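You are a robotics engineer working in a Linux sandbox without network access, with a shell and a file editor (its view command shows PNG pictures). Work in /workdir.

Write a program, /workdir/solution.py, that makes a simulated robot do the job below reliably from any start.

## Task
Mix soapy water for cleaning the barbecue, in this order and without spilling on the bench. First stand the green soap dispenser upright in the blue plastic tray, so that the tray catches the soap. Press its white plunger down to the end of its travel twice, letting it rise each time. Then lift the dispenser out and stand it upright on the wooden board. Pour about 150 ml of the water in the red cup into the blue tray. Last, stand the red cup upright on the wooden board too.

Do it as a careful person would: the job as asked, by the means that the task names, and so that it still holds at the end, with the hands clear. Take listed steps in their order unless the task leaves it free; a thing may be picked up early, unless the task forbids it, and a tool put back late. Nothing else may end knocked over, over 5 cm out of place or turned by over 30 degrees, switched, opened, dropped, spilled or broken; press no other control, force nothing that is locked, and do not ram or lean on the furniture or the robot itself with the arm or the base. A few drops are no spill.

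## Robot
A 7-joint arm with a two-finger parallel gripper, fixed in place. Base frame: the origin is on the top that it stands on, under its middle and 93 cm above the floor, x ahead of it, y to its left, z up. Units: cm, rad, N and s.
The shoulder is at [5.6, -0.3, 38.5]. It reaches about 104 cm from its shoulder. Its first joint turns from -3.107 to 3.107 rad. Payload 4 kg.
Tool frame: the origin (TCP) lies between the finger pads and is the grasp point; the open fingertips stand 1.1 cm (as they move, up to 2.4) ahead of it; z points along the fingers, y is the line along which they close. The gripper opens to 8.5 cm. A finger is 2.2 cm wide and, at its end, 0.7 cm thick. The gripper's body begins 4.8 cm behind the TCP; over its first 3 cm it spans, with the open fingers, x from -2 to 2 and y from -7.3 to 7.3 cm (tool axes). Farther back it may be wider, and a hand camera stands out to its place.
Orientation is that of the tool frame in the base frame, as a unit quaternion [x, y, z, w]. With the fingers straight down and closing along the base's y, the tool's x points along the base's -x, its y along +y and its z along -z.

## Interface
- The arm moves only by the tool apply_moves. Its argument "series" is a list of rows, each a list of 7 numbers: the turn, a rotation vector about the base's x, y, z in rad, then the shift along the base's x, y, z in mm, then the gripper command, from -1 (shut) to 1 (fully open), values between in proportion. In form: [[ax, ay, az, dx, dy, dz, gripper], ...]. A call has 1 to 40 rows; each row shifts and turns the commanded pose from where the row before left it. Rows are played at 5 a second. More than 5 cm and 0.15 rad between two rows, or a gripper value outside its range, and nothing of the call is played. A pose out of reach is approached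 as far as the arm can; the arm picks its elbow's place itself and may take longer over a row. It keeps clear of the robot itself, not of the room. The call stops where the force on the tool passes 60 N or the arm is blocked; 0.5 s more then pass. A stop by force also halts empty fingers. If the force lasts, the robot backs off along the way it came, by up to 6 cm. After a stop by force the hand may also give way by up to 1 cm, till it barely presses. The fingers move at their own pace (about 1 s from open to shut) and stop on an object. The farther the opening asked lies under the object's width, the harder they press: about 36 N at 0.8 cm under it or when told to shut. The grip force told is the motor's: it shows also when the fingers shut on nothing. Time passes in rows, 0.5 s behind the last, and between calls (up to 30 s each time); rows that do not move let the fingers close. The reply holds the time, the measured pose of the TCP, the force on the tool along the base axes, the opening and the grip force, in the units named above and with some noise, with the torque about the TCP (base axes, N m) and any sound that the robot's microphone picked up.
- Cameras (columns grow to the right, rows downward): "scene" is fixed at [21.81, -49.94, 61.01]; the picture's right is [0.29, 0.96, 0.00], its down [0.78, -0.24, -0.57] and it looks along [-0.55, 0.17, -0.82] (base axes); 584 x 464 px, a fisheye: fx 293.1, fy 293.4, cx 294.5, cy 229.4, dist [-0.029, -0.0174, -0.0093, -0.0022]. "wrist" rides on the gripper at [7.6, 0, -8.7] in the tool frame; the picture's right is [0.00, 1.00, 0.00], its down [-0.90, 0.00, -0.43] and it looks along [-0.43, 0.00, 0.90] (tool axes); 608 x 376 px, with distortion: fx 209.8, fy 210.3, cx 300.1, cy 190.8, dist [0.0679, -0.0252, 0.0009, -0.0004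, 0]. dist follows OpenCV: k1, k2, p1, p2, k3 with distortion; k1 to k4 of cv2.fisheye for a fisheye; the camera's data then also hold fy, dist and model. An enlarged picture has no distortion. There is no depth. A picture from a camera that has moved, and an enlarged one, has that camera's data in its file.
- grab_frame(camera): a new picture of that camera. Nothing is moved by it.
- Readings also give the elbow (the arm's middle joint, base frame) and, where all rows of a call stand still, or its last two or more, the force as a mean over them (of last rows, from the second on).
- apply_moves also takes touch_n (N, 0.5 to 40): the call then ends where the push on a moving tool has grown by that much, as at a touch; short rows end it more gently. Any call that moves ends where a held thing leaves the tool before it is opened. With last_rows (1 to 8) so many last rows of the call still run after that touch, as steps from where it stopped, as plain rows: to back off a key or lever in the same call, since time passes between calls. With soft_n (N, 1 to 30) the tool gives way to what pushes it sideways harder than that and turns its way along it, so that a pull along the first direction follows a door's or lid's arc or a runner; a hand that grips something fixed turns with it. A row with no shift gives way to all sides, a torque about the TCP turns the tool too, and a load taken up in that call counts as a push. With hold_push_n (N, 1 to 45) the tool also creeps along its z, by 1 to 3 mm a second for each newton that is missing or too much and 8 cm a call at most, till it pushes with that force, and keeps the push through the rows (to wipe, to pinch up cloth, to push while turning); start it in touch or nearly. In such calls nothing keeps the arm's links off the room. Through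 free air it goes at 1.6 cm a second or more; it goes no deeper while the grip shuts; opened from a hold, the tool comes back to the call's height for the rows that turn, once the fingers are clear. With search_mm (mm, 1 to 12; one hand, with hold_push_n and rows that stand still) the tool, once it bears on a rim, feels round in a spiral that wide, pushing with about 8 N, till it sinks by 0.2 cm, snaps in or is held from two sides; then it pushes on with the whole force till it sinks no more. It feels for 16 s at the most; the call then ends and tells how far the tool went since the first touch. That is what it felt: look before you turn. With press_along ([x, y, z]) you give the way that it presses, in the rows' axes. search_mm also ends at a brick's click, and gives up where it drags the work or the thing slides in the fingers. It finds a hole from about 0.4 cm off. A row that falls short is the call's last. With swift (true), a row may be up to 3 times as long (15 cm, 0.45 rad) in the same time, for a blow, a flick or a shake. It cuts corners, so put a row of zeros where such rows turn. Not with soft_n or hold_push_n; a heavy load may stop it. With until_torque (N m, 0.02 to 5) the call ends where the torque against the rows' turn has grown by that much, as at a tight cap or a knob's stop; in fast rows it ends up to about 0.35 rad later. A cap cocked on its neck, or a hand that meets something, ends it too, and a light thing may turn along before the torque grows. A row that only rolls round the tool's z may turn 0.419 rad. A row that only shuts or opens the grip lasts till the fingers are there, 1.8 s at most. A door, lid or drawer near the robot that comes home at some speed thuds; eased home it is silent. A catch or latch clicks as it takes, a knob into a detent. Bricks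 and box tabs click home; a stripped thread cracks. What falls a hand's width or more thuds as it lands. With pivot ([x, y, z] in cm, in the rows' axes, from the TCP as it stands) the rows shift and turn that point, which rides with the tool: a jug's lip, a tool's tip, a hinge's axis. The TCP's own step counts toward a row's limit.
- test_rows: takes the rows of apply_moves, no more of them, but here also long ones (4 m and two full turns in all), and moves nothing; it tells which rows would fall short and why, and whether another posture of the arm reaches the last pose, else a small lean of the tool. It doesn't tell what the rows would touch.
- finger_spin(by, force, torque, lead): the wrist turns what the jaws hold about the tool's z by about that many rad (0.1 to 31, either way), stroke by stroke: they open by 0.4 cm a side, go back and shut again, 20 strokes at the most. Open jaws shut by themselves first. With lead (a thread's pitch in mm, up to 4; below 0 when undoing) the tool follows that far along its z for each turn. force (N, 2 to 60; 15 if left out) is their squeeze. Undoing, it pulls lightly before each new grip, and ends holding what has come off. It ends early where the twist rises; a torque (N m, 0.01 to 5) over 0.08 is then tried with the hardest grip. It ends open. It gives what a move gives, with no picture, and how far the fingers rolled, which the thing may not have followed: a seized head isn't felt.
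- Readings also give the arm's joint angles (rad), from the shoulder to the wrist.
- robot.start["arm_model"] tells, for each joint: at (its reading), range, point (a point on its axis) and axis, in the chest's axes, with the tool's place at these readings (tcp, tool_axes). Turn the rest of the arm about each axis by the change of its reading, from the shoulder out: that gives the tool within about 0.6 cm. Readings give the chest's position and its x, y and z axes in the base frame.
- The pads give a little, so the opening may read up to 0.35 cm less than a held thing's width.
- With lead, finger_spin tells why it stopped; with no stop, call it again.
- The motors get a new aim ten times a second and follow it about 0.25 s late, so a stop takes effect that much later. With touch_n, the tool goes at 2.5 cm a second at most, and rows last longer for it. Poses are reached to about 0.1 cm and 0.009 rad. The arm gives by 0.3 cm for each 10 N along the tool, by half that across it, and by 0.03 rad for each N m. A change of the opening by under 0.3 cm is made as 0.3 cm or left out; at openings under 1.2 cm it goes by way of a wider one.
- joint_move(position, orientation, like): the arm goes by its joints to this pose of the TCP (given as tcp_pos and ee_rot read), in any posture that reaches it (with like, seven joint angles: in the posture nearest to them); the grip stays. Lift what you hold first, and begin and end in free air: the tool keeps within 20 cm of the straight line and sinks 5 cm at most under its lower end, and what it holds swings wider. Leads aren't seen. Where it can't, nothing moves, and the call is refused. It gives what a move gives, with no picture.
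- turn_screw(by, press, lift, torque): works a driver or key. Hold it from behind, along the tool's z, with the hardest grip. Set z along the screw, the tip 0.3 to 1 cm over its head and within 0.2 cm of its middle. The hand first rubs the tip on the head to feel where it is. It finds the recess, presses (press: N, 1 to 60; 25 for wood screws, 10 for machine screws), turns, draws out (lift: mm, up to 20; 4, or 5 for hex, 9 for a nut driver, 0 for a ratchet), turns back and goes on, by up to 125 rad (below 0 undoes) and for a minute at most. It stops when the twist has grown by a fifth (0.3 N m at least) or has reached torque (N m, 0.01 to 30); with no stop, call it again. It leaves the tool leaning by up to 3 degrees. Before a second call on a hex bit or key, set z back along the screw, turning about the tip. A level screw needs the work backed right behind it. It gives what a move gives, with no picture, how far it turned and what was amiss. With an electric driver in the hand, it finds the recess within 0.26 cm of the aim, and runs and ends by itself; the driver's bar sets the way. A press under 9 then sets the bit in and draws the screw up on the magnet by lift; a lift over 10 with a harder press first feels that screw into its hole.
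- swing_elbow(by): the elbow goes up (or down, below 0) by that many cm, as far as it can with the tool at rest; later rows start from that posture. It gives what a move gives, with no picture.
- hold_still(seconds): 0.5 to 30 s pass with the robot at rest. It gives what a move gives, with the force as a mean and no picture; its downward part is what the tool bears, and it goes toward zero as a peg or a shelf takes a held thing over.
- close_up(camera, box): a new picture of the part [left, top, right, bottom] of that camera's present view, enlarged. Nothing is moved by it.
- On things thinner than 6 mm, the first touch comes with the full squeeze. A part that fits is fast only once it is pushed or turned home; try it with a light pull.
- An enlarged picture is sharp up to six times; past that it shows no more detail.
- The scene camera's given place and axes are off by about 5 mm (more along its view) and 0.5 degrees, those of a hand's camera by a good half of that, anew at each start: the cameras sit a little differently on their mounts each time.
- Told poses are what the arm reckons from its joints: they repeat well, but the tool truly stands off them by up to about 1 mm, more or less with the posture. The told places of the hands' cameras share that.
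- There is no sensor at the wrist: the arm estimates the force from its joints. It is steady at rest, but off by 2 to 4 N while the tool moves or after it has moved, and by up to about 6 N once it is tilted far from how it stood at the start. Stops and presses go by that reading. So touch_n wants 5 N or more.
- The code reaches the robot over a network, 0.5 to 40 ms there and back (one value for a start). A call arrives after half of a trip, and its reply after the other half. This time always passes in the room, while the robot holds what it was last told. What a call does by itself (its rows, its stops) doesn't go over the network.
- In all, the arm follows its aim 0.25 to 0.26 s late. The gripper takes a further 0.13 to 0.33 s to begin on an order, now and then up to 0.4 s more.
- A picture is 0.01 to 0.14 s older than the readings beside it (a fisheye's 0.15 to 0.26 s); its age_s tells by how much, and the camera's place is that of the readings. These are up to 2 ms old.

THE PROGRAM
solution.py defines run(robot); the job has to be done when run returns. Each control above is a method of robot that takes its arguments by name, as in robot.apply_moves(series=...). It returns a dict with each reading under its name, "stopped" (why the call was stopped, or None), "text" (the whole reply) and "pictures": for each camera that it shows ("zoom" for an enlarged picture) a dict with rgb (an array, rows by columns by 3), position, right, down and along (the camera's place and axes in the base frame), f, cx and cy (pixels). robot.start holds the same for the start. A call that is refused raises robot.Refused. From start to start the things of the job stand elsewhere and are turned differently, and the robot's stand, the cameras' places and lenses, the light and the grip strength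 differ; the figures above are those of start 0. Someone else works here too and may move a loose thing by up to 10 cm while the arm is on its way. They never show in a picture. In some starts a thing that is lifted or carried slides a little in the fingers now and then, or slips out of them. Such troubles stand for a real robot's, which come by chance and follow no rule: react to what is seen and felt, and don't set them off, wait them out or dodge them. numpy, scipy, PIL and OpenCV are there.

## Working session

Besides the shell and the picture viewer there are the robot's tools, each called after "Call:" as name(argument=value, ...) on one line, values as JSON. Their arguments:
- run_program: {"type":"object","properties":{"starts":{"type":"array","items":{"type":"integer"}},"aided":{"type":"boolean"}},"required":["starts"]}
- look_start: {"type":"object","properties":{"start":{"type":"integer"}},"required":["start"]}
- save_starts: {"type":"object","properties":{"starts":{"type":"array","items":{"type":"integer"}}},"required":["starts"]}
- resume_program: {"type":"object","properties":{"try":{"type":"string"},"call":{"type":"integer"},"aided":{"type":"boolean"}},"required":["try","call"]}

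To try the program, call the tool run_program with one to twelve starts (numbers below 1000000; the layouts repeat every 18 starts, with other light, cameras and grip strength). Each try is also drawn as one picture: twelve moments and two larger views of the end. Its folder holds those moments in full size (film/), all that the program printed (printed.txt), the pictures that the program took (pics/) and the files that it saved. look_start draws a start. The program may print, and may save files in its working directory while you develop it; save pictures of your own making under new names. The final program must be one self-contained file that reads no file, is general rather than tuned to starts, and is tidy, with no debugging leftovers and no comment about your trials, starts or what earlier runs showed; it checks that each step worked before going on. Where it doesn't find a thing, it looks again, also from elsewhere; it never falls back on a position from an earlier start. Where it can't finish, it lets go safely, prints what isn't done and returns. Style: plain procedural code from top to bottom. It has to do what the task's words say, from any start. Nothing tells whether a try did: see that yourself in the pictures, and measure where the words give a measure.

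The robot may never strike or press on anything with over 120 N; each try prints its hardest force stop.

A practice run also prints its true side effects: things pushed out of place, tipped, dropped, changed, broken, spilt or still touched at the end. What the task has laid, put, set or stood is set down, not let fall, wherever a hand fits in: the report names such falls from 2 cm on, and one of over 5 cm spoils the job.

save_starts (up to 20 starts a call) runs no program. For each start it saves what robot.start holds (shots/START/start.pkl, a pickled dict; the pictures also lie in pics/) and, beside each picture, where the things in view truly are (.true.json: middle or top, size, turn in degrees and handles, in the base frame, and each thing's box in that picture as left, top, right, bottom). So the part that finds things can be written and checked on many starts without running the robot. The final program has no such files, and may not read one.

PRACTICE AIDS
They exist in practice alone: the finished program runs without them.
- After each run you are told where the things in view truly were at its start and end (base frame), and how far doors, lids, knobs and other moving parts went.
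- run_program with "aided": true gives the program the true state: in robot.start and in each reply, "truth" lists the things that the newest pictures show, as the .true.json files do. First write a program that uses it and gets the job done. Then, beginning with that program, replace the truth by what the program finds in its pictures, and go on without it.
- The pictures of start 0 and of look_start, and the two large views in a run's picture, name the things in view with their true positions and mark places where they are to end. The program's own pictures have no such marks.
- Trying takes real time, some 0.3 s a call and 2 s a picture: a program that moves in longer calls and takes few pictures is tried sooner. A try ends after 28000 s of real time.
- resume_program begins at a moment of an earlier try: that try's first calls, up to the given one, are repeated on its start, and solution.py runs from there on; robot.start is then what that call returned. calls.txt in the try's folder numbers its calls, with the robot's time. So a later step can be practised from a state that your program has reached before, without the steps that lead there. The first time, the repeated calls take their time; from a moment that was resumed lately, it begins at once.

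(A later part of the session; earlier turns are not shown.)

```bash
cd /workdir && ls -la . parts dev && cat build.sh && wc -l parts/* && cat parts/10_head.py parts/20_kin.py
```

```text
.:
total 96
drwxr-xr-x   8 agent agent  4096 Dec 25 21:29 .
drwxr-xr-x  22 root  root   4096 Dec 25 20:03 ..
-rwxr-xr-x   1 agent agent   140 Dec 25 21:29 build.sh
drwxr-xr-x   2 agent agent  4096 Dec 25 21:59 dev
-rw-r--r--   1 agent agent   958 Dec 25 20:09 ov.py
drwxr-xr-x   2 agent agent  4096 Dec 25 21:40 parts
drwxr-xr-x   2 agent agent  4096 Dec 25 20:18 pics
drwxr-xr-x  30 agent agent  4096 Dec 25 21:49 runs
drwxr-xr-x 120 agent agent  4096 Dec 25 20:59 shots
-rw-r--r--   1 agent agent 55831 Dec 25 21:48 solution.py
drwxr-xr-x   3 agent agent  4096 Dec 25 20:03 start0

dev:
total 144
drwxr-xr-x 2 agent agent  4096 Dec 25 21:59 .
drwxr-xr-x 8 agent agent  4096 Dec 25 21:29 ..
-rw-r--r-- 1 agent agent  1130 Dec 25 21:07 BENCH.pkl
-rw-r--r-- 1 agent agent 19783 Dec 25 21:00 TH.pkl
-rw-r--r-- 1 agent agent   833 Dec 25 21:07 b1.py
-rw-r--r-- 1 agent agent  1614 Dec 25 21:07 b2.py
-rw-r--r-- 1 agent agent  1972 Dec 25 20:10 base.py
-rw-r--r-- 1 agent agent  1747 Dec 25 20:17 cam.py
-rw-r--r-- 1 agent agent  3800 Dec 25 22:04 fake.py
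-rw-r--r-- 1 agent agent   717 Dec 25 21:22 fing.py
-rw-r--r-- 1 agent agent   738 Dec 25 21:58 inhand.py
-rw-r--r-- 1 agent agent  1006 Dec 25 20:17 kin.py
-rw-r--r-- 1 agent agent  1604 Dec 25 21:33 lib.py
-rw-r--r-- 1 agent agent   445 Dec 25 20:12 mont.py
-rw-r--r-- 1 agent agent  1216 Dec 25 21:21 nets.py
-rw-r--r-- 1 agent agent   802 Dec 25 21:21 nets2.py
-rw-r--r-- 1 agent agent  1696 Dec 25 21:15 pe1.py
-rw-r--r-- 1 agent agent  1792 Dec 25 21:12 pl1.py
-rw-r--r-- 1 agent agent   637 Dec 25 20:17 t1.py
-rw-r--r-- 1 agent agent   807 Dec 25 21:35 t10.py
-rw-r--r-- 1 agent agent   867 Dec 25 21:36 t11.py
-rw-r--r-- 1 agent agent  1007 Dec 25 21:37 t12.py
-rw-r--r-- 1 agent agent   887 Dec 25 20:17 t2.py
-rw-r--r-- 1 agent agent  1223 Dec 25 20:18 t3.py
-rw-r--r-- 1 agent agent   958 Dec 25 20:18 t4.py
-rw-r--r-- 1 agent agent  1484 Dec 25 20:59 t5.py
-rw-r--r-- 1 agent agent  1815 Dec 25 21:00 t6.py
-rw-r--r-- 1 agent agent   388 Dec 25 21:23 t7.py
-rw-r--r-- 1 agent agent   402 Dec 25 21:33 t8.py
-rw-r--r-- 1 agent agent   789 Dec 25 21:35 t9.py
-rw-r--r-- 1 agent agent  4069 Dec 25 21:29 tail.py
-rw-r--r-- 1 agent agent   829 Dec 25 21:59 tq.py

parts:
total 76
drwxr-xr-x 2 agent agent  4096 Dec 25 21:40 .
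drwxr-xr-x 8 agent agent  4096 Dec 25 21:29 ..
-rw-r--r-- 1 agent agent  4158 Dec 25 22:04 10_head.py
-rw-r--r-- 1 agent agent 13697 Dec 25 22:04 20_kin.py
-rw-r--r-- 1 agent agent 12130 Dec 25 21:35 30_see.py
-rw-r--r-- 1 agent agent 10861 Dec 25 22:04 40_move.py
-rw-r--r-- 1 agent agent 11299 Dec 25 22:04 50_task.py
-rw-r--r-- 1 agent agent  2297 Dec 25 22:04 60_pour.py
-rw-r--r-- 1 agent agent   564 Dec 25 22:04 90_run.py
#!/bin/bash
cd /workdir; cat parts/*.py "$@" > solution.py; python -c "import ast;ast.parse(open('solution.py').read())"; wc -l solution.py
   76 parts/10_head.py
  262 parts/20_kin.py
  226 parts/30_see.py
  239 parts/40_move.py
  232 parts/50_task.py
   49 parts/60_pour.py
   15 parts/90_run.py
 1099 total
"""Mix soapy water: dispenser into the tray, two pumps, dispenser onto the board,
150 ml from the cup into the tray, cup onto the board.  Units: cm, rad, N, ml.

The state of the work is kept in one dict, `job`.  The place of a thing is
[x, y, z of its foot, turn]; the dispenser's turn is the direction of its spout.
"""
import cv2
import numpy as np
from scipy.spatial.distance import cdist
from scipy.spatial.transform import Rotation

UP = np.array([0.0, 0.0, 1.0])
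AROUND = np.array([(np.cos(a), np.sin(a), 0.0) for a in np.radians(np.arange(3.75, 360, 7.5))])
POUR_ML = 150.0

# Shapes, as slices: height, half length, half width, radius of the corners.
SHAPES = {
    "bench": [(0.0, 82.5, 25.0, 0.5)],
    "board": [(0.0, 18.0, 12.5, 1.0), (2.2, 18.0, 12.5, 1.0)],
    "tray": [(0.0, 9.0, 6.0, 1.5), (5.5, 10.5, 7.5, 2.2)],
    "dispenser": [(0.0, 3.6, 3.6, 3.6), (0.6, 3.8, 3.8, 3.8), (9.4, 3.8, 3.8, 3.8), (11.8, 1.6, 1.6, 1.6)],
    "cup": [(0.0, 2.8, 2.8, 2.8), (10.0, 3.7, 3.7, 3.7)],
    "bottle": [(0.0, 3.2, 3.2, 3.2), (12.0, 3.2, 3.2, 3.2), (19.0, 1.3, 1.3, 1.3)],
}
# Near its foot a glossy thing takes on the colour of what it stands on; between these heights it does not.
CLEAR_HEIGHTS = {"dispenser": (4.0, 11.6), "cup": (3.0, 11.0)}
PLUNGER_TOP, PLUNGER_TRAVEL = 17.6, 1.3
SPOUT_LENGTH, SPOUT_HEIGHT = 8.3, 16.8
CUP_HEIGHT, CUP_MOUTH = 10.0, 3.6

# What the arm keeps clear of, as upright blocks: offset along the turn, half length, half width, radius, height.
BLOCKS = {
    "bench": [(0.0, 82.5, 25.0, 0.5, 0.3)],
    "board": [(0.0, 18.0, 12.5, 1.0, 2.5)],
    "tray": [(0.0, 11.0, 8.0, 2.2, 5.7)],
    "dispenser": [(0.0, 4.4, 4.4, 4.4, 12.0), (3.5, 5.8, 2.2, 2.2, 18.2)],
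    "cup": [(0.0, 4.3, 4.3, 4.3, 10.5)],
    "bottle": [(0.0, 5.0, 5.0, 5.0, 23.5)],
}
# The robot's own plate, column and mast: x, y, turn, half length, half width, radius, height.
STAND = [(0.0, 4.5, 0.0, 11.5, 17.5, 1.0, 10.5), (6.0, 0.0, 0.0, 7.0, 7.0, 7.0, 45.0),
         (-6.5, 17.0, 0.0, 4.0, 4.0, 4.0, 95.0)]
# The hand as balls in the tool frame: x, y, z, radius.
HAND = np.array([(0, 4.6, 0, 1.2), (0, -4.6, 0, 1.2), (0, 5.2, -3, 1.7), (0, -5.2, -3, 1.7), (0, 5.2, -6.3, 2.2),
                 (0, -5.2, -6.3, 2.2), (0, 0, -11.5, 4.1), (0, 0, -15.5, 4.2), (0, 0, -20, 4.4), (0, 0, -25.5, 4.6),
                 (8.1, 0, -10, 2.0), (5.3, 0, -11.5, 1.2), (6, 2.6, -15.6, 2.3), (6, -2.6, -15.6, 2.3),
                 (-4, 0, -10.2, 2.6)])
PAD = ([-0.98, 0.98], [4.25, 5.03], [-2.5, 1.04])  # an open finger's end, as bounds in x, y and z
FINGERTIP = np.array([-1.1, 0.0, 2.3])  # the lower edge of the shut fingers' ends
# A carried thing as balls in its own frame.
LOADS = {
    "dispenser": [(2, 0, 2, 2.4), (-2, 0, 2, 2.4), (0, 2, 2, 2.4), (0, -2, 2, 2.4), (0, 0, 7.5, 4.3), (0, 0, 12.5, 2.4),
                  (0, 0, 16.4, 2.0), (2.8, 0, 16.7, 1.3), (5.2, 0, 16.7, 1.3), (7.6, 0, 16.3, 1.5)],
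    "cup": [(0, 0, 2.5, 3.6), (0, 0, 8.5, 4.2)],
}
# Joint angles between which straight moves keep the arm's posture.
EASY_LOW = np.array([-2.85, -2.0, -2.7, 0.17, -2.7, -1.85, -2.7])
EASY_HIGH = np.array([2.15, 2.0, 2.7, 2.35, 2.7, 1.85, 2.7])
WEIGHTS = {None: 0.0, "dispenser": 5.5, "cup": 2.8}
MOST_TORQUE = 34.3  # N m that the shoulder lifts
BLOCKED = 50.0  # the cost from which a posture or a path is not used

CAMERA = np.array([7.6, 0.0, -8.7])  # the hand camera in the tool frame
CAMERA_ALONG, CAMERA_DOWN = np.array([-0.43, 0.0, 0.9]), np.array([-0.9, 0.0, -0.43])
# The least quality of fit at which a thing counts as seen.
SEEN = {"tray": 0.42, "board": 0.2, "dispenser": 0.38, "cup": 0.48, "bottle": 0.25}

HEADINGS = np.radians(np.arange(0, 360, 10.0))
GRIP_DIPS = {"dispenser": np.radians([18.0, 25.0, 32.0, 40.0]), "cup": np.radians([16.0, 23.0, 30.0, 38.0])}
GRIP_HEIGHT = {"dispenser": 7.6, "cup": 7.2}
GRIP_WIDTH = {"dispenser": 7.45, "cup": 7.05}
GRIP_SHORT = 0.3  # the TCP stays this far short of a thing's axis
STAND_OFF = 12.0
# For each support: the height at which things stand on it, and how far they are lifted to clear it.
SUPPORTS = {"tray": (0.4, 8.5), "board": (2.2, 4.5), "bench": (0.0, 6.0)}
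OPEN, SHUT = 1.0, -1.0


# ---------------------------------------------------------------- geometry

def spin(axis, angle):
    """Rotation matrices about one unit axis."""
    cross = np.cross(np.eye(3), axis)
    angle = np.asarray(angle, float)[..., None, None]
    return np.eye(3) + np.sin(angle) * cross + (1 - np.cos(angle)) * (cross @ cross)


def level(heading):
    """Level unit vectors."""
    return np.stack([np.cos(heading), np.sin(heading), np.zeros_like(heading)], -1)


def facing(heading, dip):
    """Tool axes: the fingers point along the heading and dip below level, the camera is on top."""
    return spin(UP, heading) @ spin([0, 1, 0], dip) @ np.array([[0.0, 0, 1], [0, -1, 0], [1, 0, 0]])


def wrapped(angle):
    return (angle + np.pi) % (2 * np.pi) - np.pi


def ramp(x, low, high):
    return np.clip((x - low) / (high - low), 0, 1)


def combinations(*values):
    """Every combination of the given values, as one flat array for each."""
    return [grid.ravel() for grid in np.meshgrid(*values, indexing="ij")]


def local(place, points):
    """Points in the frame of a thing."""
    return (points - place[:3]) @ spin(UP, place[3])


def outside(x, y, length, width, radius):
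    """Signed distance from a rounded rectangle with the given half sides."""
    x, y = np.abs(x) - length + radius, np.abs(y) - width + radius
    return np.hypot(np.maximum(x, 0), np.maximum(y, 0)) + np.minimum(np.maximum(x, y), 0) - radius


# ---------------------------------------------------------------- the arm's joints

def arm_model(start):
    model, chest = start["arm_model"], np.array(start["chest position"])
    axis = np.array(model["axis"], float)
    tool = Rotation.from_matrix(np.array(model["tool_axes"]).T).as_matrix()
    return {"at": np.array(model["at"]), "range": np.array(model["range"]), "point": model["point"] + chest,
            "axis": axis / np.linalg.norm(axis, axis=1, keepdims=True), "tcp": model["tcp"] + chest, "tool": tool}


def chain(arm, q):
    """The joints' points and axes, the TCP and the tool axes for arrays of joint angles."""
    turn, shift = np.tile(np.eye(3), q.shape[:-1] + (1, 1)), np.zeros(q.shape[:-1] + (3,))
    points, axes = [], []
    for i in range(7):
        points.append(turn @ arm["point"][i] + shift)
        axes.append(turn @ arm["axis"][i])
        turn = turn @ spin(arm["axis"][i], q[..., i] - arm["at"][i])
        shift = points[i] - turn @ arm["point"][i]
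    return np.stack(points, -2), np.stack(axes, -2), turn @ arm["tcp"] + shift, turn @ arm["tool"]


def least_motion(effects, miss):
    """The smallest joint motion that makes up a miss, from each joint's effect on it."""
    square = effects.swapaxes(-1, -2) @ effects + 1e-5 * np.eye(miss.shape[-1])
    return (effects @ np.linalg.solve(square, miss[..., None]))[..., 0]


def follow(arm, q, tcp, tool, rounds):
    """Joint angles after a short straight move to a pose, and whether the pose is reached."""
    for _ in range(rounds):
        points, axes, at, held = chain(arm, q)
        miss = np.concatenate([(tcp - at) / 100, np.cross(held, tool, axis=-2).sum(-1) / 2], -1)
        effects = np.concatenate([np.cross(axes, at[..., None, :] - points) / 100, axes], -1)
        q = q + np.clip(least_motion(effects, miss), -0.4, 0.4)
    return q, np.abs(miss).max(-1) < 0.003


def postures(arm, tcp, tool):
    """Rough joint angles for each pose, with the elbow swung to either side and the wrist bent either way."""
    shoulder, elbow, wrist = arm["point"][1::2]
    upper, fore, hand = (np.linalg.norm(v) for v in (elbow - shoulder, wrist - elbow, arm["tcp"] - wrist))
    q3, side = combinations([-1.3, -0.9, -0.45, 0, 0.45, 0.9, 1.3], [-1, 1])
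    x, y, z = (tcp - hand * tool[:, :, 2] - (arm["point"][0] * [1, 1, 0] + shoulder * UP)).T[:, :, None]
    q4 = np.arccos(np.clip((x * x + y * y + z * z - upper ** 2 - fore ** 2) / (2 * upper * fore), -1, 0.995))
    a, b, c = fore * np.sin(q4) * np.cos(q3), -fore * np.sin(q4) * np.sin(q3), upper + fore * np.cos(q4)
    q2 = np.arccos(np.clip(z / np.hypot(a, c), -1, 1)) - np.arctan2(a, c)
    q1 = wrapped(np.arctan2(y, x) - np.arctan2(b, a * np.cos(q2) + c * np.sin(q2)))
    forearm = spin(UP, q1) @ spin([0, 1, 0], q2) @ spin(UP, -q3) @ spin([0, 1, 0], q4)
    rest = forearm.swapaxes(-1, -2) @ tool[:, None] * [-1, -1, 1]
    q5 = -np.arctan2(side * rest[..., 1, 2], side * rest[..., 0, 2])
    q6 = side * np.arccos(np.clip(rest[..., 2, 2], -1, 1))
    q7 = -np.arctan2(side * rest[..., 2, 1], -side * rest[..., 2, 0])
    return np.stack(np.broadcast_arrays(q1, q2, q3, q4, q5, q6, q7), -1)


def kept_upright(arm, q, up, height):
    """The nearest joint angles at which the tool-frame vector `up` points up and the TCP is at a height."""
    for _ in range(5):
        points, axes, tcp, tool = chain(arm, q)
        effects = np.append(axes[..., :2], np.cross(axes, tcp[..., None, :] - points)[..., 2:] / 50, -1)
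        miss = np.append(np.cross(tool @ up, UP)[..., :2], (height - tcp[..., 2:]) / 50, -1)
        q = q + np.clip(least_motion(effects, miss), -0.5, 0.5)
    return q


def shoulder_torque(arm, q, name):
    """The torque on the shoulder from the weight of the arm and of a thing in the hand."""
    points, axes, tcp, _ = chain(arm, q)
    masses = ((18.2, points[..., 3, :]), (20.1, points[..., 5, :]), (10.5 + WEIGHTS[name], tcp))
    levers = sum(weight * (place - points[..., 1, :]) for weight, place in masses)
    return np.abs(np.cross(levers, axes[..., 1, :])[..., 2]) / 100


# ---------------------------------------------------------------- keeping clear

def arm_balls(job, q):
    """Centres and radii of balls round the upper arm (the first five), forearm, hand and load."""
    points, axes, tcp, tool = chain(job["arm"], q)
    shoulder, elbow, wrist = points[..., 1, :], points[..., 3, :], points[..., 5, :]
    links = [shoulder + s * (elbow - shoulder) for s in (0.35, 0.55, 0.75)]
    links += [elbow + s * axes[..., 3, :] for s in (-3.2, 3.2)]
    links += [elbow + s * (wrist - elbow) for s in (0.25, 0.5, 0.75)]
    links += [wrist + s * axes[..., 5, :] for s in (-2.6, 2.6)]
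    hand = np.vstack([HAND, job["held"]["balls"]]) if job["held"] else HAND
    centres = np.concatenate([np.stack(links, -2), tcp[..., None, :] + hand[:, :3] @ tool.swapaxes(-1, -2)], -2)
    return centres, np.concatenate([[5.0] * 5, [4.6] * 3, [4.4] * 2, hand[:, 3]])


def crowding(job, q, handled=None):
    """Costs of how near the arm comes to each thing but the handled one, to its own stand and to the room."""
    centres, radii = arm_balls(dict(job, held=None) if handled else job, q)
    x, y, z = np.moveaxis(centres.astype(np.float32), -1, 0)
    radii = radii.astype(np.float32)
    blocks = [(*(place[:2] + offset * level(place[3])[:2]), place[3], length, width, radius, place[2] + height)
              for name, place in job["things"].items() if name != handled
              for offset, length, width, radius, height in BLOCKS[name]]
    gaps = []
    for number, block in enumerate(STAND + blocks):
        bx, by, turn, length, width, radius, top = map(float, block)
        cos, sin = float(np.cos(turn)), float(np.sin(turn))
        side = outside((x - bx) * cos + (y - by) * sin, (y - by) * cos - (x - bx) * sin, length, width, radius)
        gap = outside(np.maximum(side, -20) + 20, np.maximum(z - top, -20) + 20, 20, 20, 0) - radii
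        gaps.append(gap[..., 5 if number < 2 else 0:].min(-1))
    apart = np.linalg.norm(centres[..., :3, None, :] - centres[..., None, 10:, :], axis=-1)
    gaps.append((apart - radii[10:]).min((-1, -2)) - 5.5)
    # Furniture stands at the bench's ends and corners, and nets hang above its edge away from the robot.
    bench = job["things"]["bench"]
    along, across, _ = np.moveaxis(local(bench, centres), -1, 0)
    robot_across = local(bench, job["arm"]["point"][0])[1]
    outward = np.abs(across) if abs(robot_across) < 5 else -np.sign(robot_across) * across
    for room in (82.0 - np.abs(along), 93.0 - z, outside(outward - 22.5, z - 167, 4.5, 100, 2),
                 outside(np.hypot(np.abs(along) - 85, outward - 52), np.maximum(z, 0), 24, 30, 10)):
        gaps.append((room - radii).min(-1))
    gaps = np.stack(gaps, -1)
    overhang = ramp((np.abs(across) + radii).max(-1, keepdims=True), 28, 60)
    return np.append(ramp(gaps, 5, 0) ** 2 + BLOCKED * (gaps < 0) - 10 * np.minimum(gaps, 0), overhang, -1)


def strain(job, q, name):
    """Cost of bearing a thing so far out that the shoulder can hardly lift it."""
    over = shoulder_torque(job["arm"], q, name) - MOST_TORQUE
    return ramp(over, -3, 0) ** 2 + 8 * np.maximum(over, 0)


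def awkwardness(q):
    """Cost of joints near their ends and of a swung elbow."""
    room = np.minimum(q - EASY_LOW, EASY_HIGH - q)
    return (ramp(room, 0.35, 0) ** 2 + BLOCKED * (room < 0)).sum(-1) + 0.3 * np.abs(q[..., 2])


def sorted_ways(ways, count):
    order = np.argsort(ways["cost"])[:min(count, np.sum(ways["cost"] < BLOCKED))]
    return {key: values[order] for key, values in ways.items()}


def stances(job, tcp, tool, extra, handled=None, **labels):
    """Ways to run tracks of poses (track, step, ...) by straight moves, the cheapest first.

    Each way has its cost, its joint angles at the first pose, and its track's poses and labels.
    """
    tool = np.broadcast_to(tool, tcp.shape[:2] + (3, 3))
    borne = job["held"]["name"] if job["held"] else handled
    rough = postures(job["arm"], tcp[:, 0], tool[:, 0])
    usable = ((rough > EASY_LOW - 0.15) & (rough < EASY_HIGH + 0.15)).all(-1) & (extra < BLOCKED)[:, None]
    track, kind = np.nonzero(usable)
    first = q = rough[track, kind]
    cost = np.zeros(len(q))
    for step in range(tcp.shape[1]):
        before = q
        q, reached = follow(job["arm"], q, tcp[track, step], tool[track, step], 4 if step == 0 else 3)
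        first, jump = (q, 0.0) if step == 0 else (first, np.abs(q - before).max(-1))
        cost = np.maximum(cost, awkwardness(q) + crowding(job, q, handled).sum(-1) + strain(job, q, borne)
                          + 2 * ramp(jump, 0.3, 0.6))
        keep = reached & (cost < BLOCKED) & (jump < 0.6)
        track, first, q, cost = track[keep], first[keep], q[keep], cost[keep]
    ways = {key: values[track] for key, values in dict(labels, tcp=tcp, tool=tool).items()}
    return sorted_ways(dict(ways, cost=cost + extra[track], q=first), 4000)


def chained(ways, later):
    """Ways made dearer by the cheapest later way with the same grip, and by the joints' motion to it."""
    ways = sorted_ways(ways, 1200)
    onward = later["cost"] + 0.6 * cdist(ways["q"], later["q"])
    for key in {"dip", "turn"} & set(ways) & set(later):
        onward += BLOCKED * (ways[key][:, None] != later[key])
    return sorted_ways(dict(ways, cost=ways["cost"] + onward.min(1, initial=BLOCKED)), 1200)


def unsafe_to_carry(job, tcp):
    """Cost of holding a thing high, or elsewhere than over the free bench."""
    edge = outside(*np.moveaxis(local(job["things"]["bench"], tcp), -1, 0)[:2], *SHAPES["bench"][0][1:])
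    plate = outside(tcp[..., 0] - STAND[0][0], tcp[..., 1] - STAND[0][1], *STAND[0][3:6])
    return 3 * ramp(edge, -7, 3) ** 2 + 2 * ramp(plate, 7, 0) ** 2 + 4 * ramp(tcp[..., 2], 14, 34)


def judged_paths(job, goals, bends):
    """Joint-space paths from the present posture to goals, their faults and their costs.

    `bends` holds waves for the seven joints and for the height of a load, which stays upright.
    """
    arm, held, steps = job["arm"], job["held"], np.linspace(0, 1, 33)[:, None]
    waves = np.sin(np.pi * steps * [1, 2, 3]) @ bends
    paths = job["q"] + steps * (goals[:, None] - job["q"]) + waves[..., :7]
    if held:
        rise = chain(arm, goals)[2][:, None, 2:] - job["tcp"][2]
        paths = kept_upright(arm, paths, held["up"], job["tcp"][2] + steps * rise + 12 * waves[..., 7:])
    paths[:, 0], paths[:, -1] = job["q"], goals
    near = np.append(crowding(job, paths), strain(job, paths, held and held["name"])[..., None], -1)
    if held:
        _, _, tcp, tool = chain(arm, paths)
        leaning = BLOCKED * ramp(np.linalg.norm(tool @ held["up"] - UP, axis=-1), 0.06, 0.12)
        near = np.append(near, np.stack([unsafe_to_carry(job, tcp), leaning], -1), -1)
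    # Nearness that the path begins or ends with is no fault of the path, as long as it fades.
    near = np.maximum(near - near[:, :1] * ramp(steps, 0.5, 0.1) - near[:, -1:] * ramp(steps, 0.5, 0.9), 0).sum(-1)
    beyond = np.maximum(arm["range"][:, 0] + 0.04 - paths, paths - arm["range"][:, 1] + 0.04)[:, 2:]
    hops = np.linalg.norm(np.diff(paths, axis=1), axis=-1)
    faults = near.max(1) + 4 * near.mean(1) + (BLOCKED * (beyond > 0) + 50 * np.maximum(beyond, 0)).max((1, 2))
    faults += BLOCKED * ramp(hops.max(1), 0.4, 0.6)
    return paths, faults, faults + (0.6 if held else 0.3) * hops.sum(1)


def route(job, goal):
    """The best path to a goal that a search among bent paths finds, and its faults."""
    mean, spread = np.zeros((3, 8)), np.outer([0.45, 0.2, 0.1], np.ones(8))
    best, best_faults, best_cost = None, np.inf, np.inf
    for attempt in range(14):
        bends = mean + spread * job["dice"].standard_normal((110, 3, 8)) if attempt else mean[None]
        paths, faults, cost = judged_paths(job, goal[None], bends)
        order = np.argsort(cost)
        if cost[order[0]] < best_cost:
            best, best_faults, best_cost = paths[order[0]], faults[order[0]], cost[order[0]]
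        if best_faults < 0.3 and attempt not in (1, 2, 3):
            break
        if attempt:
            mean, spread = bends[order[:12]].mean(0), 0.5 * spread + 0.6 * bends[order[:12]].std(0)
    return best, best_faults
```

```bash
cd /workdir && cat parts/30_see.py parts/40_move.py
```

```text
# ---------------------------------------------------------------- pictures

def project(view, points):
    """Pixel places of points, and whether they lie in the picture."""
    offset = points - view["position"]
    x, y, z = offset @ view["right"], offset @ view["down"], offset @ view["along"]
    k = view.get("dist", np.zeros(4))
    if view.get("model") == "fisheye":
        radius = np.hypot(x, y) + 1e-9
        angle = np.arctan2(radius, z)
        scale = angle * np.polyval([*k[3::-1], 1], angle ** 2) / radius
        x, y, inside = x * scale, y * scale, angle < 1.03
    else:
        x, y = x / np.maximum(z, 0.1), y / np.maximum(z, 0.1)
        square = x * x + y * y
        scale, inside = 1 + k[0] * square + k[1] * square ** 2, (z > 0.5) & (square < 3)
        x, y = (x * scale + 2 * k[2] * x * y + k[3] * (square + 2 * x * x),
                y * scale + 2 * k[3] * x * y + k[2] * (square + 2 * y * y))
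    u, v = view["cx"] + view["f"] * x, view["cy"] + view.get("fy", view["f"]) * y
    rows, columns = view["rgb"].shape[:2]
    return u, v, inside & (u > 0) & (u < columns - 1) & (v > 0) & (v < rows - 1)


def in_sight(view, points):
    """Whether points lie in the picture with no part of the robot before them."""
    rays = points - view["position"]
    length = np.linalg.norm(rays, axis=-1, keepdims=True)
    centres, radii = view["balls"]
    centres = centres - view["position"]
    along = rays / length @ centres.T
    hidden = (along > 0) & (along < length) & ((centres ** 2).sum(1) - along ** 2 < radii ** 2)
    return project(view, points)[2] & ~hidden.any(-1)


def likeness(view, name):
    """How well each pixel's colour fits a thing, from 0 to 1."""
    if name not in view["maps"]:
        smooth = cv2.GaussianBlur(view["rgb"].astype(np.float32) / 255, (0, 0), 0.6)
        hue, colour, light = cv2.split(cv2.cvtColor(smooth, cv2.COLOR_RGB2HSV))
        hue = np.where(hue > 300, hue - 360, hue)
        if name == "tray":
            fit = ramp(np.abs(hue - 232), 40, 25) * ramp(colour, 0.2, 0.5)
        elif name in ("cup", "bottle"):
            fit = ramp(np.abs(hue + 5), 34, 20) * ramp(colour, 0.15, 0.45)
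        elif name == "dispenser":
            fit = ramp(np.abs(hue - 132), 68, 36) * ramp(colour, 0.1, 0.22) * ramp(light, 0.2, 0.32)
        elif name == "board":
            fit = ramp(hue + 68 * colour, 84, 62) * ramp(hue, 14, 22) * ramp(colour, 0.18, 0.28)
        elif name == "bench":
            fit = ramp(np.abs(hue - 48), 22, 14) * ramp(colour, 0.26, 0.4) - 0.6 * ramp(colour, 0.28, 0.18)
            fit = fit * ramp(light, 0.2, 0.35)
        elif name == "white":
            fit = ramp(colour, 0.35, 0.1) * ramp(light, 0.25, 0.45)
        else:
            fit = -np.log(light + 0.05) / 2
        view["maps"][name] = fit.astype(np.float32)
    return view["maps"][name]


def sampled(view, image, points):
    """An image's values at the places of a two-dimensional array of points."""
    u, v, _ = project(view, points)
    return cv2.remap(image, u.astype(np.float32), v.astype(np.float32), cv2.INTER_LINEAR, None, cv2.BORDER_REPLICATE)


# ---------------------------------------------------------------- finding things

def guesses(views, name, centre, reach, foot, count):
    """Likely places of a thing within reach of a centre, from the pictures laid flat at its heights."""
    step = 2.0 if name == "bench" else 1.0
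    _, length, width, _ = np.max(SHAPES[name], axis=0)
    margin = np.ceil((np.hypot(length, width) + 3) / step)
    cells = step * np.arange(-margin - reach // step, margin + reach // step + 1)
    x, y = np.meshgrid(centre[0] + cells, centre[1] + cells)
    layers = []
    for height, *slab in (SHAPES[name] if length == width else SHAPES[name][-1:]):
        points = np.stack([x, y, np.full_like(x, foot + height)], -1)
        seen = [in_sight(view, points) for view in views]
        total = sum(sampled(view, likeness(view, name), points) * mask for view, mask in zip(views, seen))
        layers.append(((total / (sum(seen) + 0.3)).astype(np.float32), slab))
    u, v = np.meshgrid(*[step * np.arange(-margin, margin + 1)] * 2)
    turns = [0.0] if length == width else np.radians(np.arange(0, 180, 1.5 if name == "bench" else 6))
    scores = np.zeros((len(turns),) + x.shape, np.float32)
    for i, turn in enumerate(turns):
        for layer, slab in layers:
            distance = outside(u * np.cos(turn) + v * np.sin(turn), v * np.cos(turn) - u * np.sin(turn), *slab)
            inner, band = ramp(distance, step / 2, -step / 2), ramp(np.abs(distance - 1.5 * step), 1.5 * step, step / 2)
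            kernel = inner / inner.sum() - (0.3 if name == "bench" else 0.8) * band / band.sum()
            scores[i] += cv2.filter2D(layer, -1, kernel.astype(np.float32))
    best = np.where(np.hypot(x - centre[0], y - centre[1]) <= reach, scores.max(0), -9)
    places = []
    for _ in range(count):
        cell = np.unravel_index(best.argmax(), best.shape)
        places.append(np.array([x[cell], y[cell], foot, turns[scores[:, cell[0], cell[1]].argmax()]]))
        best[np.hypot(x - x[cell], y - y[cell]) < 4] = -9
    return places


def hull_outline(view, corners):
    """Points on a convex body's outline as a camera sees it, and the outward directions across the line of sight."""
    rays = corners - view["position"]
    middle = (rays / np.linalg.norm(rays, axis=1, keepdims=True)).mean(0)
    plane = np.linalg.svd(middle[None])[2][1:]
    hull = cv2.convexHull((100 * rays @ plane.T / (rays @ middle)[:, None]).astype(np.float32), returnPoints=False)
    ring = rays[np.append(hull, hull[0])]
    ends = np.append(0, np.cumsum(np.linalg.norm(np.cross(ring[1:], ring[:-1]), axis=1)))
    marks = np.linspace(0, ends[-1], 110, endpoint=False)
    points = np.stack([np.interp(marks, ends, column) for column in ring.T], -1)
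    normals = np.cross(points, np.diff(ring, axis=0)[np.searchsorted(ends, marks, "right") - 1])
    normals *= -np.sign(normals @ middle)[:, None] / np.linalg.norm(normals, axis=1, keepdims=True)
    return points + view["position"], normals


def outline(view, name, place):
    """The part of a thing's outline that shows its own colour."""
    corners = np.vstack([AROUND * radius + np.sign(AROUND) * [length - radius, width - radius, 0] + height * UP
                         for height, length, width, radius in SHAPES[name]])
    points, normals = hull_outline(view, corners @ spin(UP, place[3]).T + place[:3])
    low, high = CLEAR_HEIGHTS.get(name, (-1, 99))
    clear = (points[:, 2] > place[2] + low) & (points[:, 2] < place[2] + high)
    return points[clear], normals[clear]


def edges_across(view, image, points, normals, step):
    """How sharply an image falls outward at 41 places across each outline point; 1 is a full step."""
    profiles = sampled(view, image, points[:, None] + step * np.arange(-20, 21)[:, None] * normals[:, None])
    taps = np.arange(-7, 8) * np.exp(-np.arange(-7, 8) ** 2 / 12.5)
    return cv2.filter2D(profiles, -1, -(taps / taps[8:].sum())[None], borderType=cv2.BORDER_REPLICATE)


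def best_motion(edges, effects):
    """The motion, in steps, that lays an outline on the strongest edges, and their mean strength.

    `effects` tells how far each kind of motion shifts each point outward.
    """
    motions = np.array(combinations(*[np.linspace(-5, 5, 15)] * effects.shape[1]))
    at = np.clip(20 + effects @ motions, 0, 39.99)
    whole, rows = at.astype(int), np.arange(len(edges))[:, None]
    score = (edges[rows, whole] * (1 - at % 1) + edges[rows, whole + 1] * (at % 1)).mean(0)
    best = np.argmax(score - 0.0003 * (motions ** 2).sum(0))
    return motions[:, best], score[best]


def fitted(view, name, place):
    """A thing's place refined by its outline in one picture, the fit's quality and the share of the outline seen."""
    _, length, width, _ = SHAPES[name][-1]
    quality, share = 0.0, 0.0
    for step in (0.3, 0.15, 0.06):
        points, normals = outline(view, name, place)
        seen = in_sight(view, points + 0.5 * normals) & in_sight(view, points - 0.5 * normals)
        if seen.sum() < 0.2 * len(seen) + 3:
            return place, 0.0, 0.0
        points, normals = points[seen], normals[seen]
        effects = normals[:, :2]
        if length != width:
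            effects = np.column_stack([effects, (np.cross(UP, points - place[:3]) * normals).sum(1) / length])
        motion, score = best_motion(edges_across(view, likeness(view, name), points, normals, step), effects)
        place = place + step * np.array([*motion[:2], 0, motion[2:].sum() / length])
        if step == 0.15:
            quality, share = score, seen.mean()
    return place, quality, share


def located(views, name, centre, reach, foot=0.0, allowed=None):
    """The place of a thing near a centre that the pictures agree on best, and its quality."""
    best, best_quality = None, 0.0
    for guess in guesses(views, name, centre, reach, foot, 5):
        if allowed is not None and not allowed(guess):
            continue
        places, qualities, shares = map(np.array, zip(*[fitted(view, name, guess) for view in views]))
        nearness = np.array([30 / np.linalg.norm(view["position"] - guess[:3]) for view in views])
        quality = (qualities * shares * nearness).sum() / ((shares * nearness).sum() + 0.03)
        if quality > best_quality:
            weights = (np.maximum(qualities, 0) * shares) ** 2 * nearness ** 3 + 1e-9
            best, best_quality = weights @ places / weights.sum(), quality
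    return best, best_quality


def spout_turn(views, place):
    """The direction of the dispenser's spout, and by how much it stands out from all others."""
    turns = np.radians(np.arange(0, 360, 2.0))
    line = place[:3] + SPOUT_HEIGHT * UP + np.linspace(2.5, SPOUT_LENGTH - 0.5, 14)[:, None] * level(turns)[:, None]
    score, total = 0.0, 0.05
    for view in views:
        own = fitted(view, "dispenser", place)
        points = line + own[0][:3] - place[:3]
        aside = np.cross(points - view["position"], level(turns)[:, None])
        aside *= 1.0 / np.linalg.norm(aside, axis=-1, keepdims=True)
        left, middle, right = (sampled(view, likeness(view, "white"), points + s * aside) for s in (-1, 0, 1))
        sight = view["position"] - place[:3] - SPOUT_HEIGHT * UP
        weight = own[1] * max(sight[2], 0) * 30 / (sight @ sight)
        ridge = middle - np.maximum(left, right) + 0.3 * (middle - (left + right) / 2) + 0.2 * middle
        score, total = score + weight * (ridge * in_sight(view, points)).mean(1), total + weight
    best = np.argmax(score)
    others = np.abs(wrapped(turns - turns[best])) > 0.35
    return turns[best], (score[best] - score[others].max()) / total


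def camera_shift(views):
    """How far the hand camera sits from its told place, in the tool frame, by where it shows the open fingertips."""
    shift = np.zeros(3)
    for step in (0.1, 0.05, 0.02):
        edges, effects = 0.0, None
        for view in views:
            pads = [np.transpose(combinations(*PAD)) * [1, side, 1] - shift for side in (-1, 1)]
            outlines = [hull_outline(view, view["tcp"] + pad @ view["tool"].T) for pad in pads]
            points, normals = map(np.vstack, zip(*outlines))
            x, _, z = ((points - view["tcp"]) @ view["tool"] + shift).T
            edges = edges + edges_across(view, likeness(view, "dark"), points, normals, step)
            effects, free = -normals @ view["tool"], z > np.where(x > 0, 0.0, -1.5)
        shift = shift + step * best_motion(edges[free] / len(views), effects[free])[0]
    return shift


def as_view(job, picture, on_hand):
    """A picture with what is needed to read it: the arm's place and the parts of the robot that hide things."""
    centres, radii = arm_balls(job, job["q"])
    view = dict(picture)
    view.update(maps={}, tcp=job["tcp"], tool=job["tool"])
    if on_hand:
        view["position"] = view["position"] + view["tool"] @ job["camera_shift"]
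    apart = np.linalg.norm(centres - view["position"], axis=1) > radii + 1
    view["balls"] = centres[apart], radii[apart]
    return view


# ---------------------------------------------------------------- moving

def noted(job, reply):
    job.update(q=np.array(reply["joint angles"]), tcp=np.array(reply["tcp_pos"]), width=reply["width"],
               tool=Rotation.from_quat(reply["ee_rot"]).as_matrix(), force=np.array(reply["wrist_force"]))
    return reply


def slipped_out(job):
    return job["held"] is not None and job["width"] < GRIP_WIDTH[job["held"]["name"]] - 0.9


def play(job, tcp, tool, **options):
    """Move through poses, one a row.  Returns why the arm stopped, or None."""
    turns = Rotation.from_matrix([job["tool"], *np.broadcast_to(tool, (len(tcp), 3, 3))])
    shifts = 10 * np.diff(np.vstack([job["tcp"], tcp]), axis=0)
    rows = np.column_stack([(turns[1:] * turns[:-1].inv()).as_rotvec(), shifts, np.full(len(tcp), job["grip"])])
    for first in range(0, len(rows), 40):
        stopped = noted(job, job["robot"].apply_moves(series=rows[first:first + 40].tolist(), **options))["stopped"]
        if stopped:
            return stopped
    return None


def glide(job, tcp, tool, step=2.0, **options):
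    """Move straight to a pose, by `step` cm a row at most."""
    turn = Rotation.from_matrix(tool @ job["tool"].T).as_rotvec()
    rows = int(max(np.linalg.norm(tcp - job["tcp"]) / step, np.linalg.norm(turn) / 0.08)) + 1
    shares = np.arange(1, rows + 1)[:, None] / rows
    tools = Rotation.from_rotvec(shares * turn).as_matrix() @ job["tool"]
    return play(job, job["tcp"] + shares * (tcp - job["tcp"]), tools, **options)


def set_grip(job, command):
    job["grip"] = command
    noted(job, job["robot"].apply_moves(series=[[0, 0, 0, 0, 0, 0, command]] * 4))


def wait(job, seconds):
    noted(job, job["robot"].hold_still(seconds=seconds))


def run_path(job, path):
    """Follow a joint-space path in short joint moves.  Returns whether the arm kept to it."""
    longest = 0.3 if job["held"] else 0.45
    for number, q in enumerate(path[1:], 1):
        if number + 1 < len(path) and np.abs(path[number + 1] - job["q"]).max() < longest:
            continue
        _, _, tcp, tool = chain(job["arm"], q)
        try:
            reply = noted(job, job["robot"].joint_move(
                position=tcp.tolist(), orientation=Rotation.from_matrix(tool).as_quat().tolist(), like=q.tolist()))
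        except job["robot"].Refused:
            return False
        if reply["stopped"] or np.abs(job["q"] - q).max() > 0.35 or slipped_out(job):
            return False
    return True


def travel(job, ways):
    """Go to the first pose of the cheapest way that has a clear path.  Returns that way, or None."""
    cost, first = ways["cost"], ways["q"]
    for _ in range(6):
        if not len(cost) or slipped_out(job):
            break
        near = np.argsort(cost + (0.6 if job["held"] else 0.3) * np.linalg.norm(first - job["q"], axis=1))[:150]
        _, faults, direct = judged_paths(job, first[near], np.zeros((3, 8)))
        rating, found = cost[near] + direct - faults + np.minimum(faults, 1.5 + 0.01 * faults), []
        while len(found) < 4 and not any(fault < 1.0 for _, fault, _, _ in found):
            best = near[rating.argmin()]
            path, fault = route(job, first[best])
            found.append((ways["cost"][best] + fault, fault, best, path))
            penalty = 1.5 * ramp(np.abs(first - first[best]).max(1), 1.5, 0.2)
            cost, rating = cost + penalty, rating + penalty[near]
        _, fault, best, path = min(found, key=lambda option: option[0])
        if fault < BLOCKED and run_path(job, path):
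            return {key: values[best] for key, values in ways.items()}
    return None


# ---------------------------------------------------------------- looking

def picture(job, camera="wrist"):
    return as_view(job, job["robot"].grab_frame(camera=camera)["pictures"][camera], camera == "wrist")


def on_free_bench(job, name, place):
    """Whether a place lies on the bench and is not that of another standing thing."""
    others = [other for key, other in job["things"].items() if key in ("cup", "bottle", "dispenser") and key != name]
    clear = name in ("tray", "board") or all(np.linalg.norm(other[:2] - place[:2]) > 5.5 for other in others)
    return clear and outside(*local(job["things"]["bench"], place[:3])[:2], 85, 25.5, 0) < 0


def support_at(job, place):
    """What a thing at this place stands on."""
    for name in ("tray", "board"):
        if outside(*local(job["things"][name], place[:3])[:2], *SHAPES[name][0][1:]) < 0:
            return name
    return "bench"


def update_things(job, view, wanted):
    """Note what one picture shows of the wanted thing, and of others that have clearly been moved.

    Returns how far the wanted thing is from its last known place, or None if it is not seen.
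    """
    shift = None
    for name, old in job["things"].items():
        if name == "bench" or np.linalg.norm(view["position"] - old[:3]) > 90:
            continue
        place, quality, share = fitted(view, name, old)
        if quality < SEEN[name] + 0.15:
            other, other_quality = located([view], name, old, 13, old[2], lambda p: on_free_bench(job, name, p))
            if other_quality > max(quality + 0.08, SEEN[name] + 0.05):
                place, quality, share = fitted(view, name, other)
        if name in GRIP_WIDTH and place[2] != SUPPORTS[support_at(job, place)][0]:
            place = np.array([*place[:2], SUPPORTS[support_at(job, place)][0], place[3]])
            place, quality, share = fitted(view, name, place)
        moved = np.linalg.norm(place[:2] - old[:2])
        if name == wanted and quality >= SEEN[name] and share > 0.35:
            job["things"][name], shift = place, moved
        elif moved > 3 and quality >= 0.55 and share > 0.5:
            job["things"][name] = place
        if name == "dispenser":
            job["things"][name][3] = old[3]
    return shift


def settled_look(job, name):
    """Look until a thing is seen at rest.  Returns how far it is from where it was thought to be, or None."""
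    before = job["things"][name].copy()
    for _ in range(6):
        job["view"] = picture(job)
        moved = update_things(job, job["view"], name)
        if moved is None:
            return None
        if moved < 0.5:
            return np.linalg.norm(job["things"][name][:2] - before[:2])
        wait(job, 0.6)
    return None


def go_and_see(job, target, distances, avoid=()):
    """Take the hand camera to a place from which it sees a point, away from the given camera places."""
    heading, dip, distance = combinations(HEADINGS, np.radians([35, 50, 65, 80]), distances)
    tool = facing(heading, dip)
    sight = tool @ (CAMERA_ALONG - 0.22 * CAMERA_DOWN)
    camera = target - distance[:, None] * sight
    line = target + np.linspace(0.1, 1, 10)[:, None, None] * (camera - target)
    extra = 1.5 * ramp(-sight[:, 2], 0.95, 0.5) + 0.02 * distance
    for x, y, _, length, width, radius, height in STAND:
        hidden = (outside(line[..., 0] - x, line[..., 1] - y, length, width, radius) < 1) & (line[..., 2] < height)
        extra = extra + 3 * hidden.any(0)
    for place in avoid:
        extra = extra + 3 * ramp(np.linalg.norm(camera - place, axis=1), 25, 8)
    return travel(job, stances(job, (camera - tool @ CAMERA)[:, None], tool[:, None], extra)) is not None


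def glimpse(job, name, later):
    """On the way to later poses, stop where the camera sees a thing past the load, and look at it."""
    tried = []
    for _ in range(3):
        heading, bearing, distance = combinations(HEADINGS, [-1.2, -0.9, 0.9, 1.2], [19.0, 25.0, 32.0])
        tcp = job["things"][name][:3] + 16.0 * UP - distance[:, None] * level(heading + bearing)
        extra = unsafe_to_carry(job, tcp) + 0.03 * distance
        for place in tried:
            extra = extra + 3 * ramp(np.linalg.norm(tcp - place, axis=1), 15, 5)
        tool = facing(heading, job["held"]["dip"])
        if travel(job, chained(stances(job, tcp[:, None], tool[:, None], extra), later)) is None:
            return False
        if settled_look(job, name) is not None:
            return True
        tried.append(job["tcp"])
    return False


def moved_meanwhile(job, name):
    """Whether the scene camera shows a thing away from its known place."""
    before = job["things"][name]
    update_things(job, picture(job, "scene"), None)
    return job["things"][name] is not before


def survey(job, views):
    """Look along the bench with the hand camera and find the things on it."""
    things = job["things"]
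    things["bench"] = guesses(views, "bench", np.zeros(2), 76, 0.0, 1)[0]
    find_things(job, views)
    robot_at = local(things["bench"], job["arm"]["point"][0])[0]
    stops = [s for s in robot_at + np.array([-70, -28, 28, 70]) if abs(s) < 74]
    hand_at = local(things["bench"], job["tcp"])[0]
    if abs(hand_at - stops[-1]) < abs(hand_at - stops[0]):
        stops.reverse()
    for repeat in range(2):
        for s in stops[::-1] if repeat else stops:
            target = things["bench"][:3] + s * level(things["bench"][3])
            if go_and_see(job, target, [45.0, 52.0], [view["position"] for view in views[2:]] if repeat else []):
                views.append(picture(job))
                things["bench"] = guesses(views, "bench", things["bench"], 30, 0.0, 1)[0]
                find_things(job, views)
        missing = [name for name in ("tray", "board", "dispenser", "cup") if name not in things]
        if not missing:
            job["camera_shift"] = camera_shift(views[1:])
            return
    raise RuntimeError("did not find the " + " and the ".join(missing))


def find_things(job, views):
    things = job["things"]
    for name in SEEN:
        things.pop(name, None)
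    for name in SEEN:
        place, quality = located(views, name, things["bench"], 84, 0.0, lambda p: on_free_bench(job, name, p))
        if quality >= SEEN[name]:
            things[name] = place
    if "dispenser" in things:
        things["dispenser"][3], job["spout_clarity"] = spout_turn(views, things["dispenser"])


def inspect(job, name):
    """Go and look at a thing, from elsewhere if it is not seen, and read the direction of the dispenser's spout."""
    tried, views = [], []
    for _ in range(4):
        target = job["things"][name][:3] + 0.7 * SHAPES[name][-1][0] * UP
        if not go_and_see(job, target, [34.0, 42.0], tried):
            break
        tried.append(job["tcp"] + job["tool"] @ CAMERA)
        moved = settled_look(job, name)
        if moved is None:
            continue
        if name != "dispenser":
            return True
        views = [job["view"]] + (views if moved < 1.5 else [])
        job["things"][name][3], job["spout_clarity"] = spout_turn(views, job["things"][name])
        if job["spout_clarity"] > 0.3:
            return True
    return False
```

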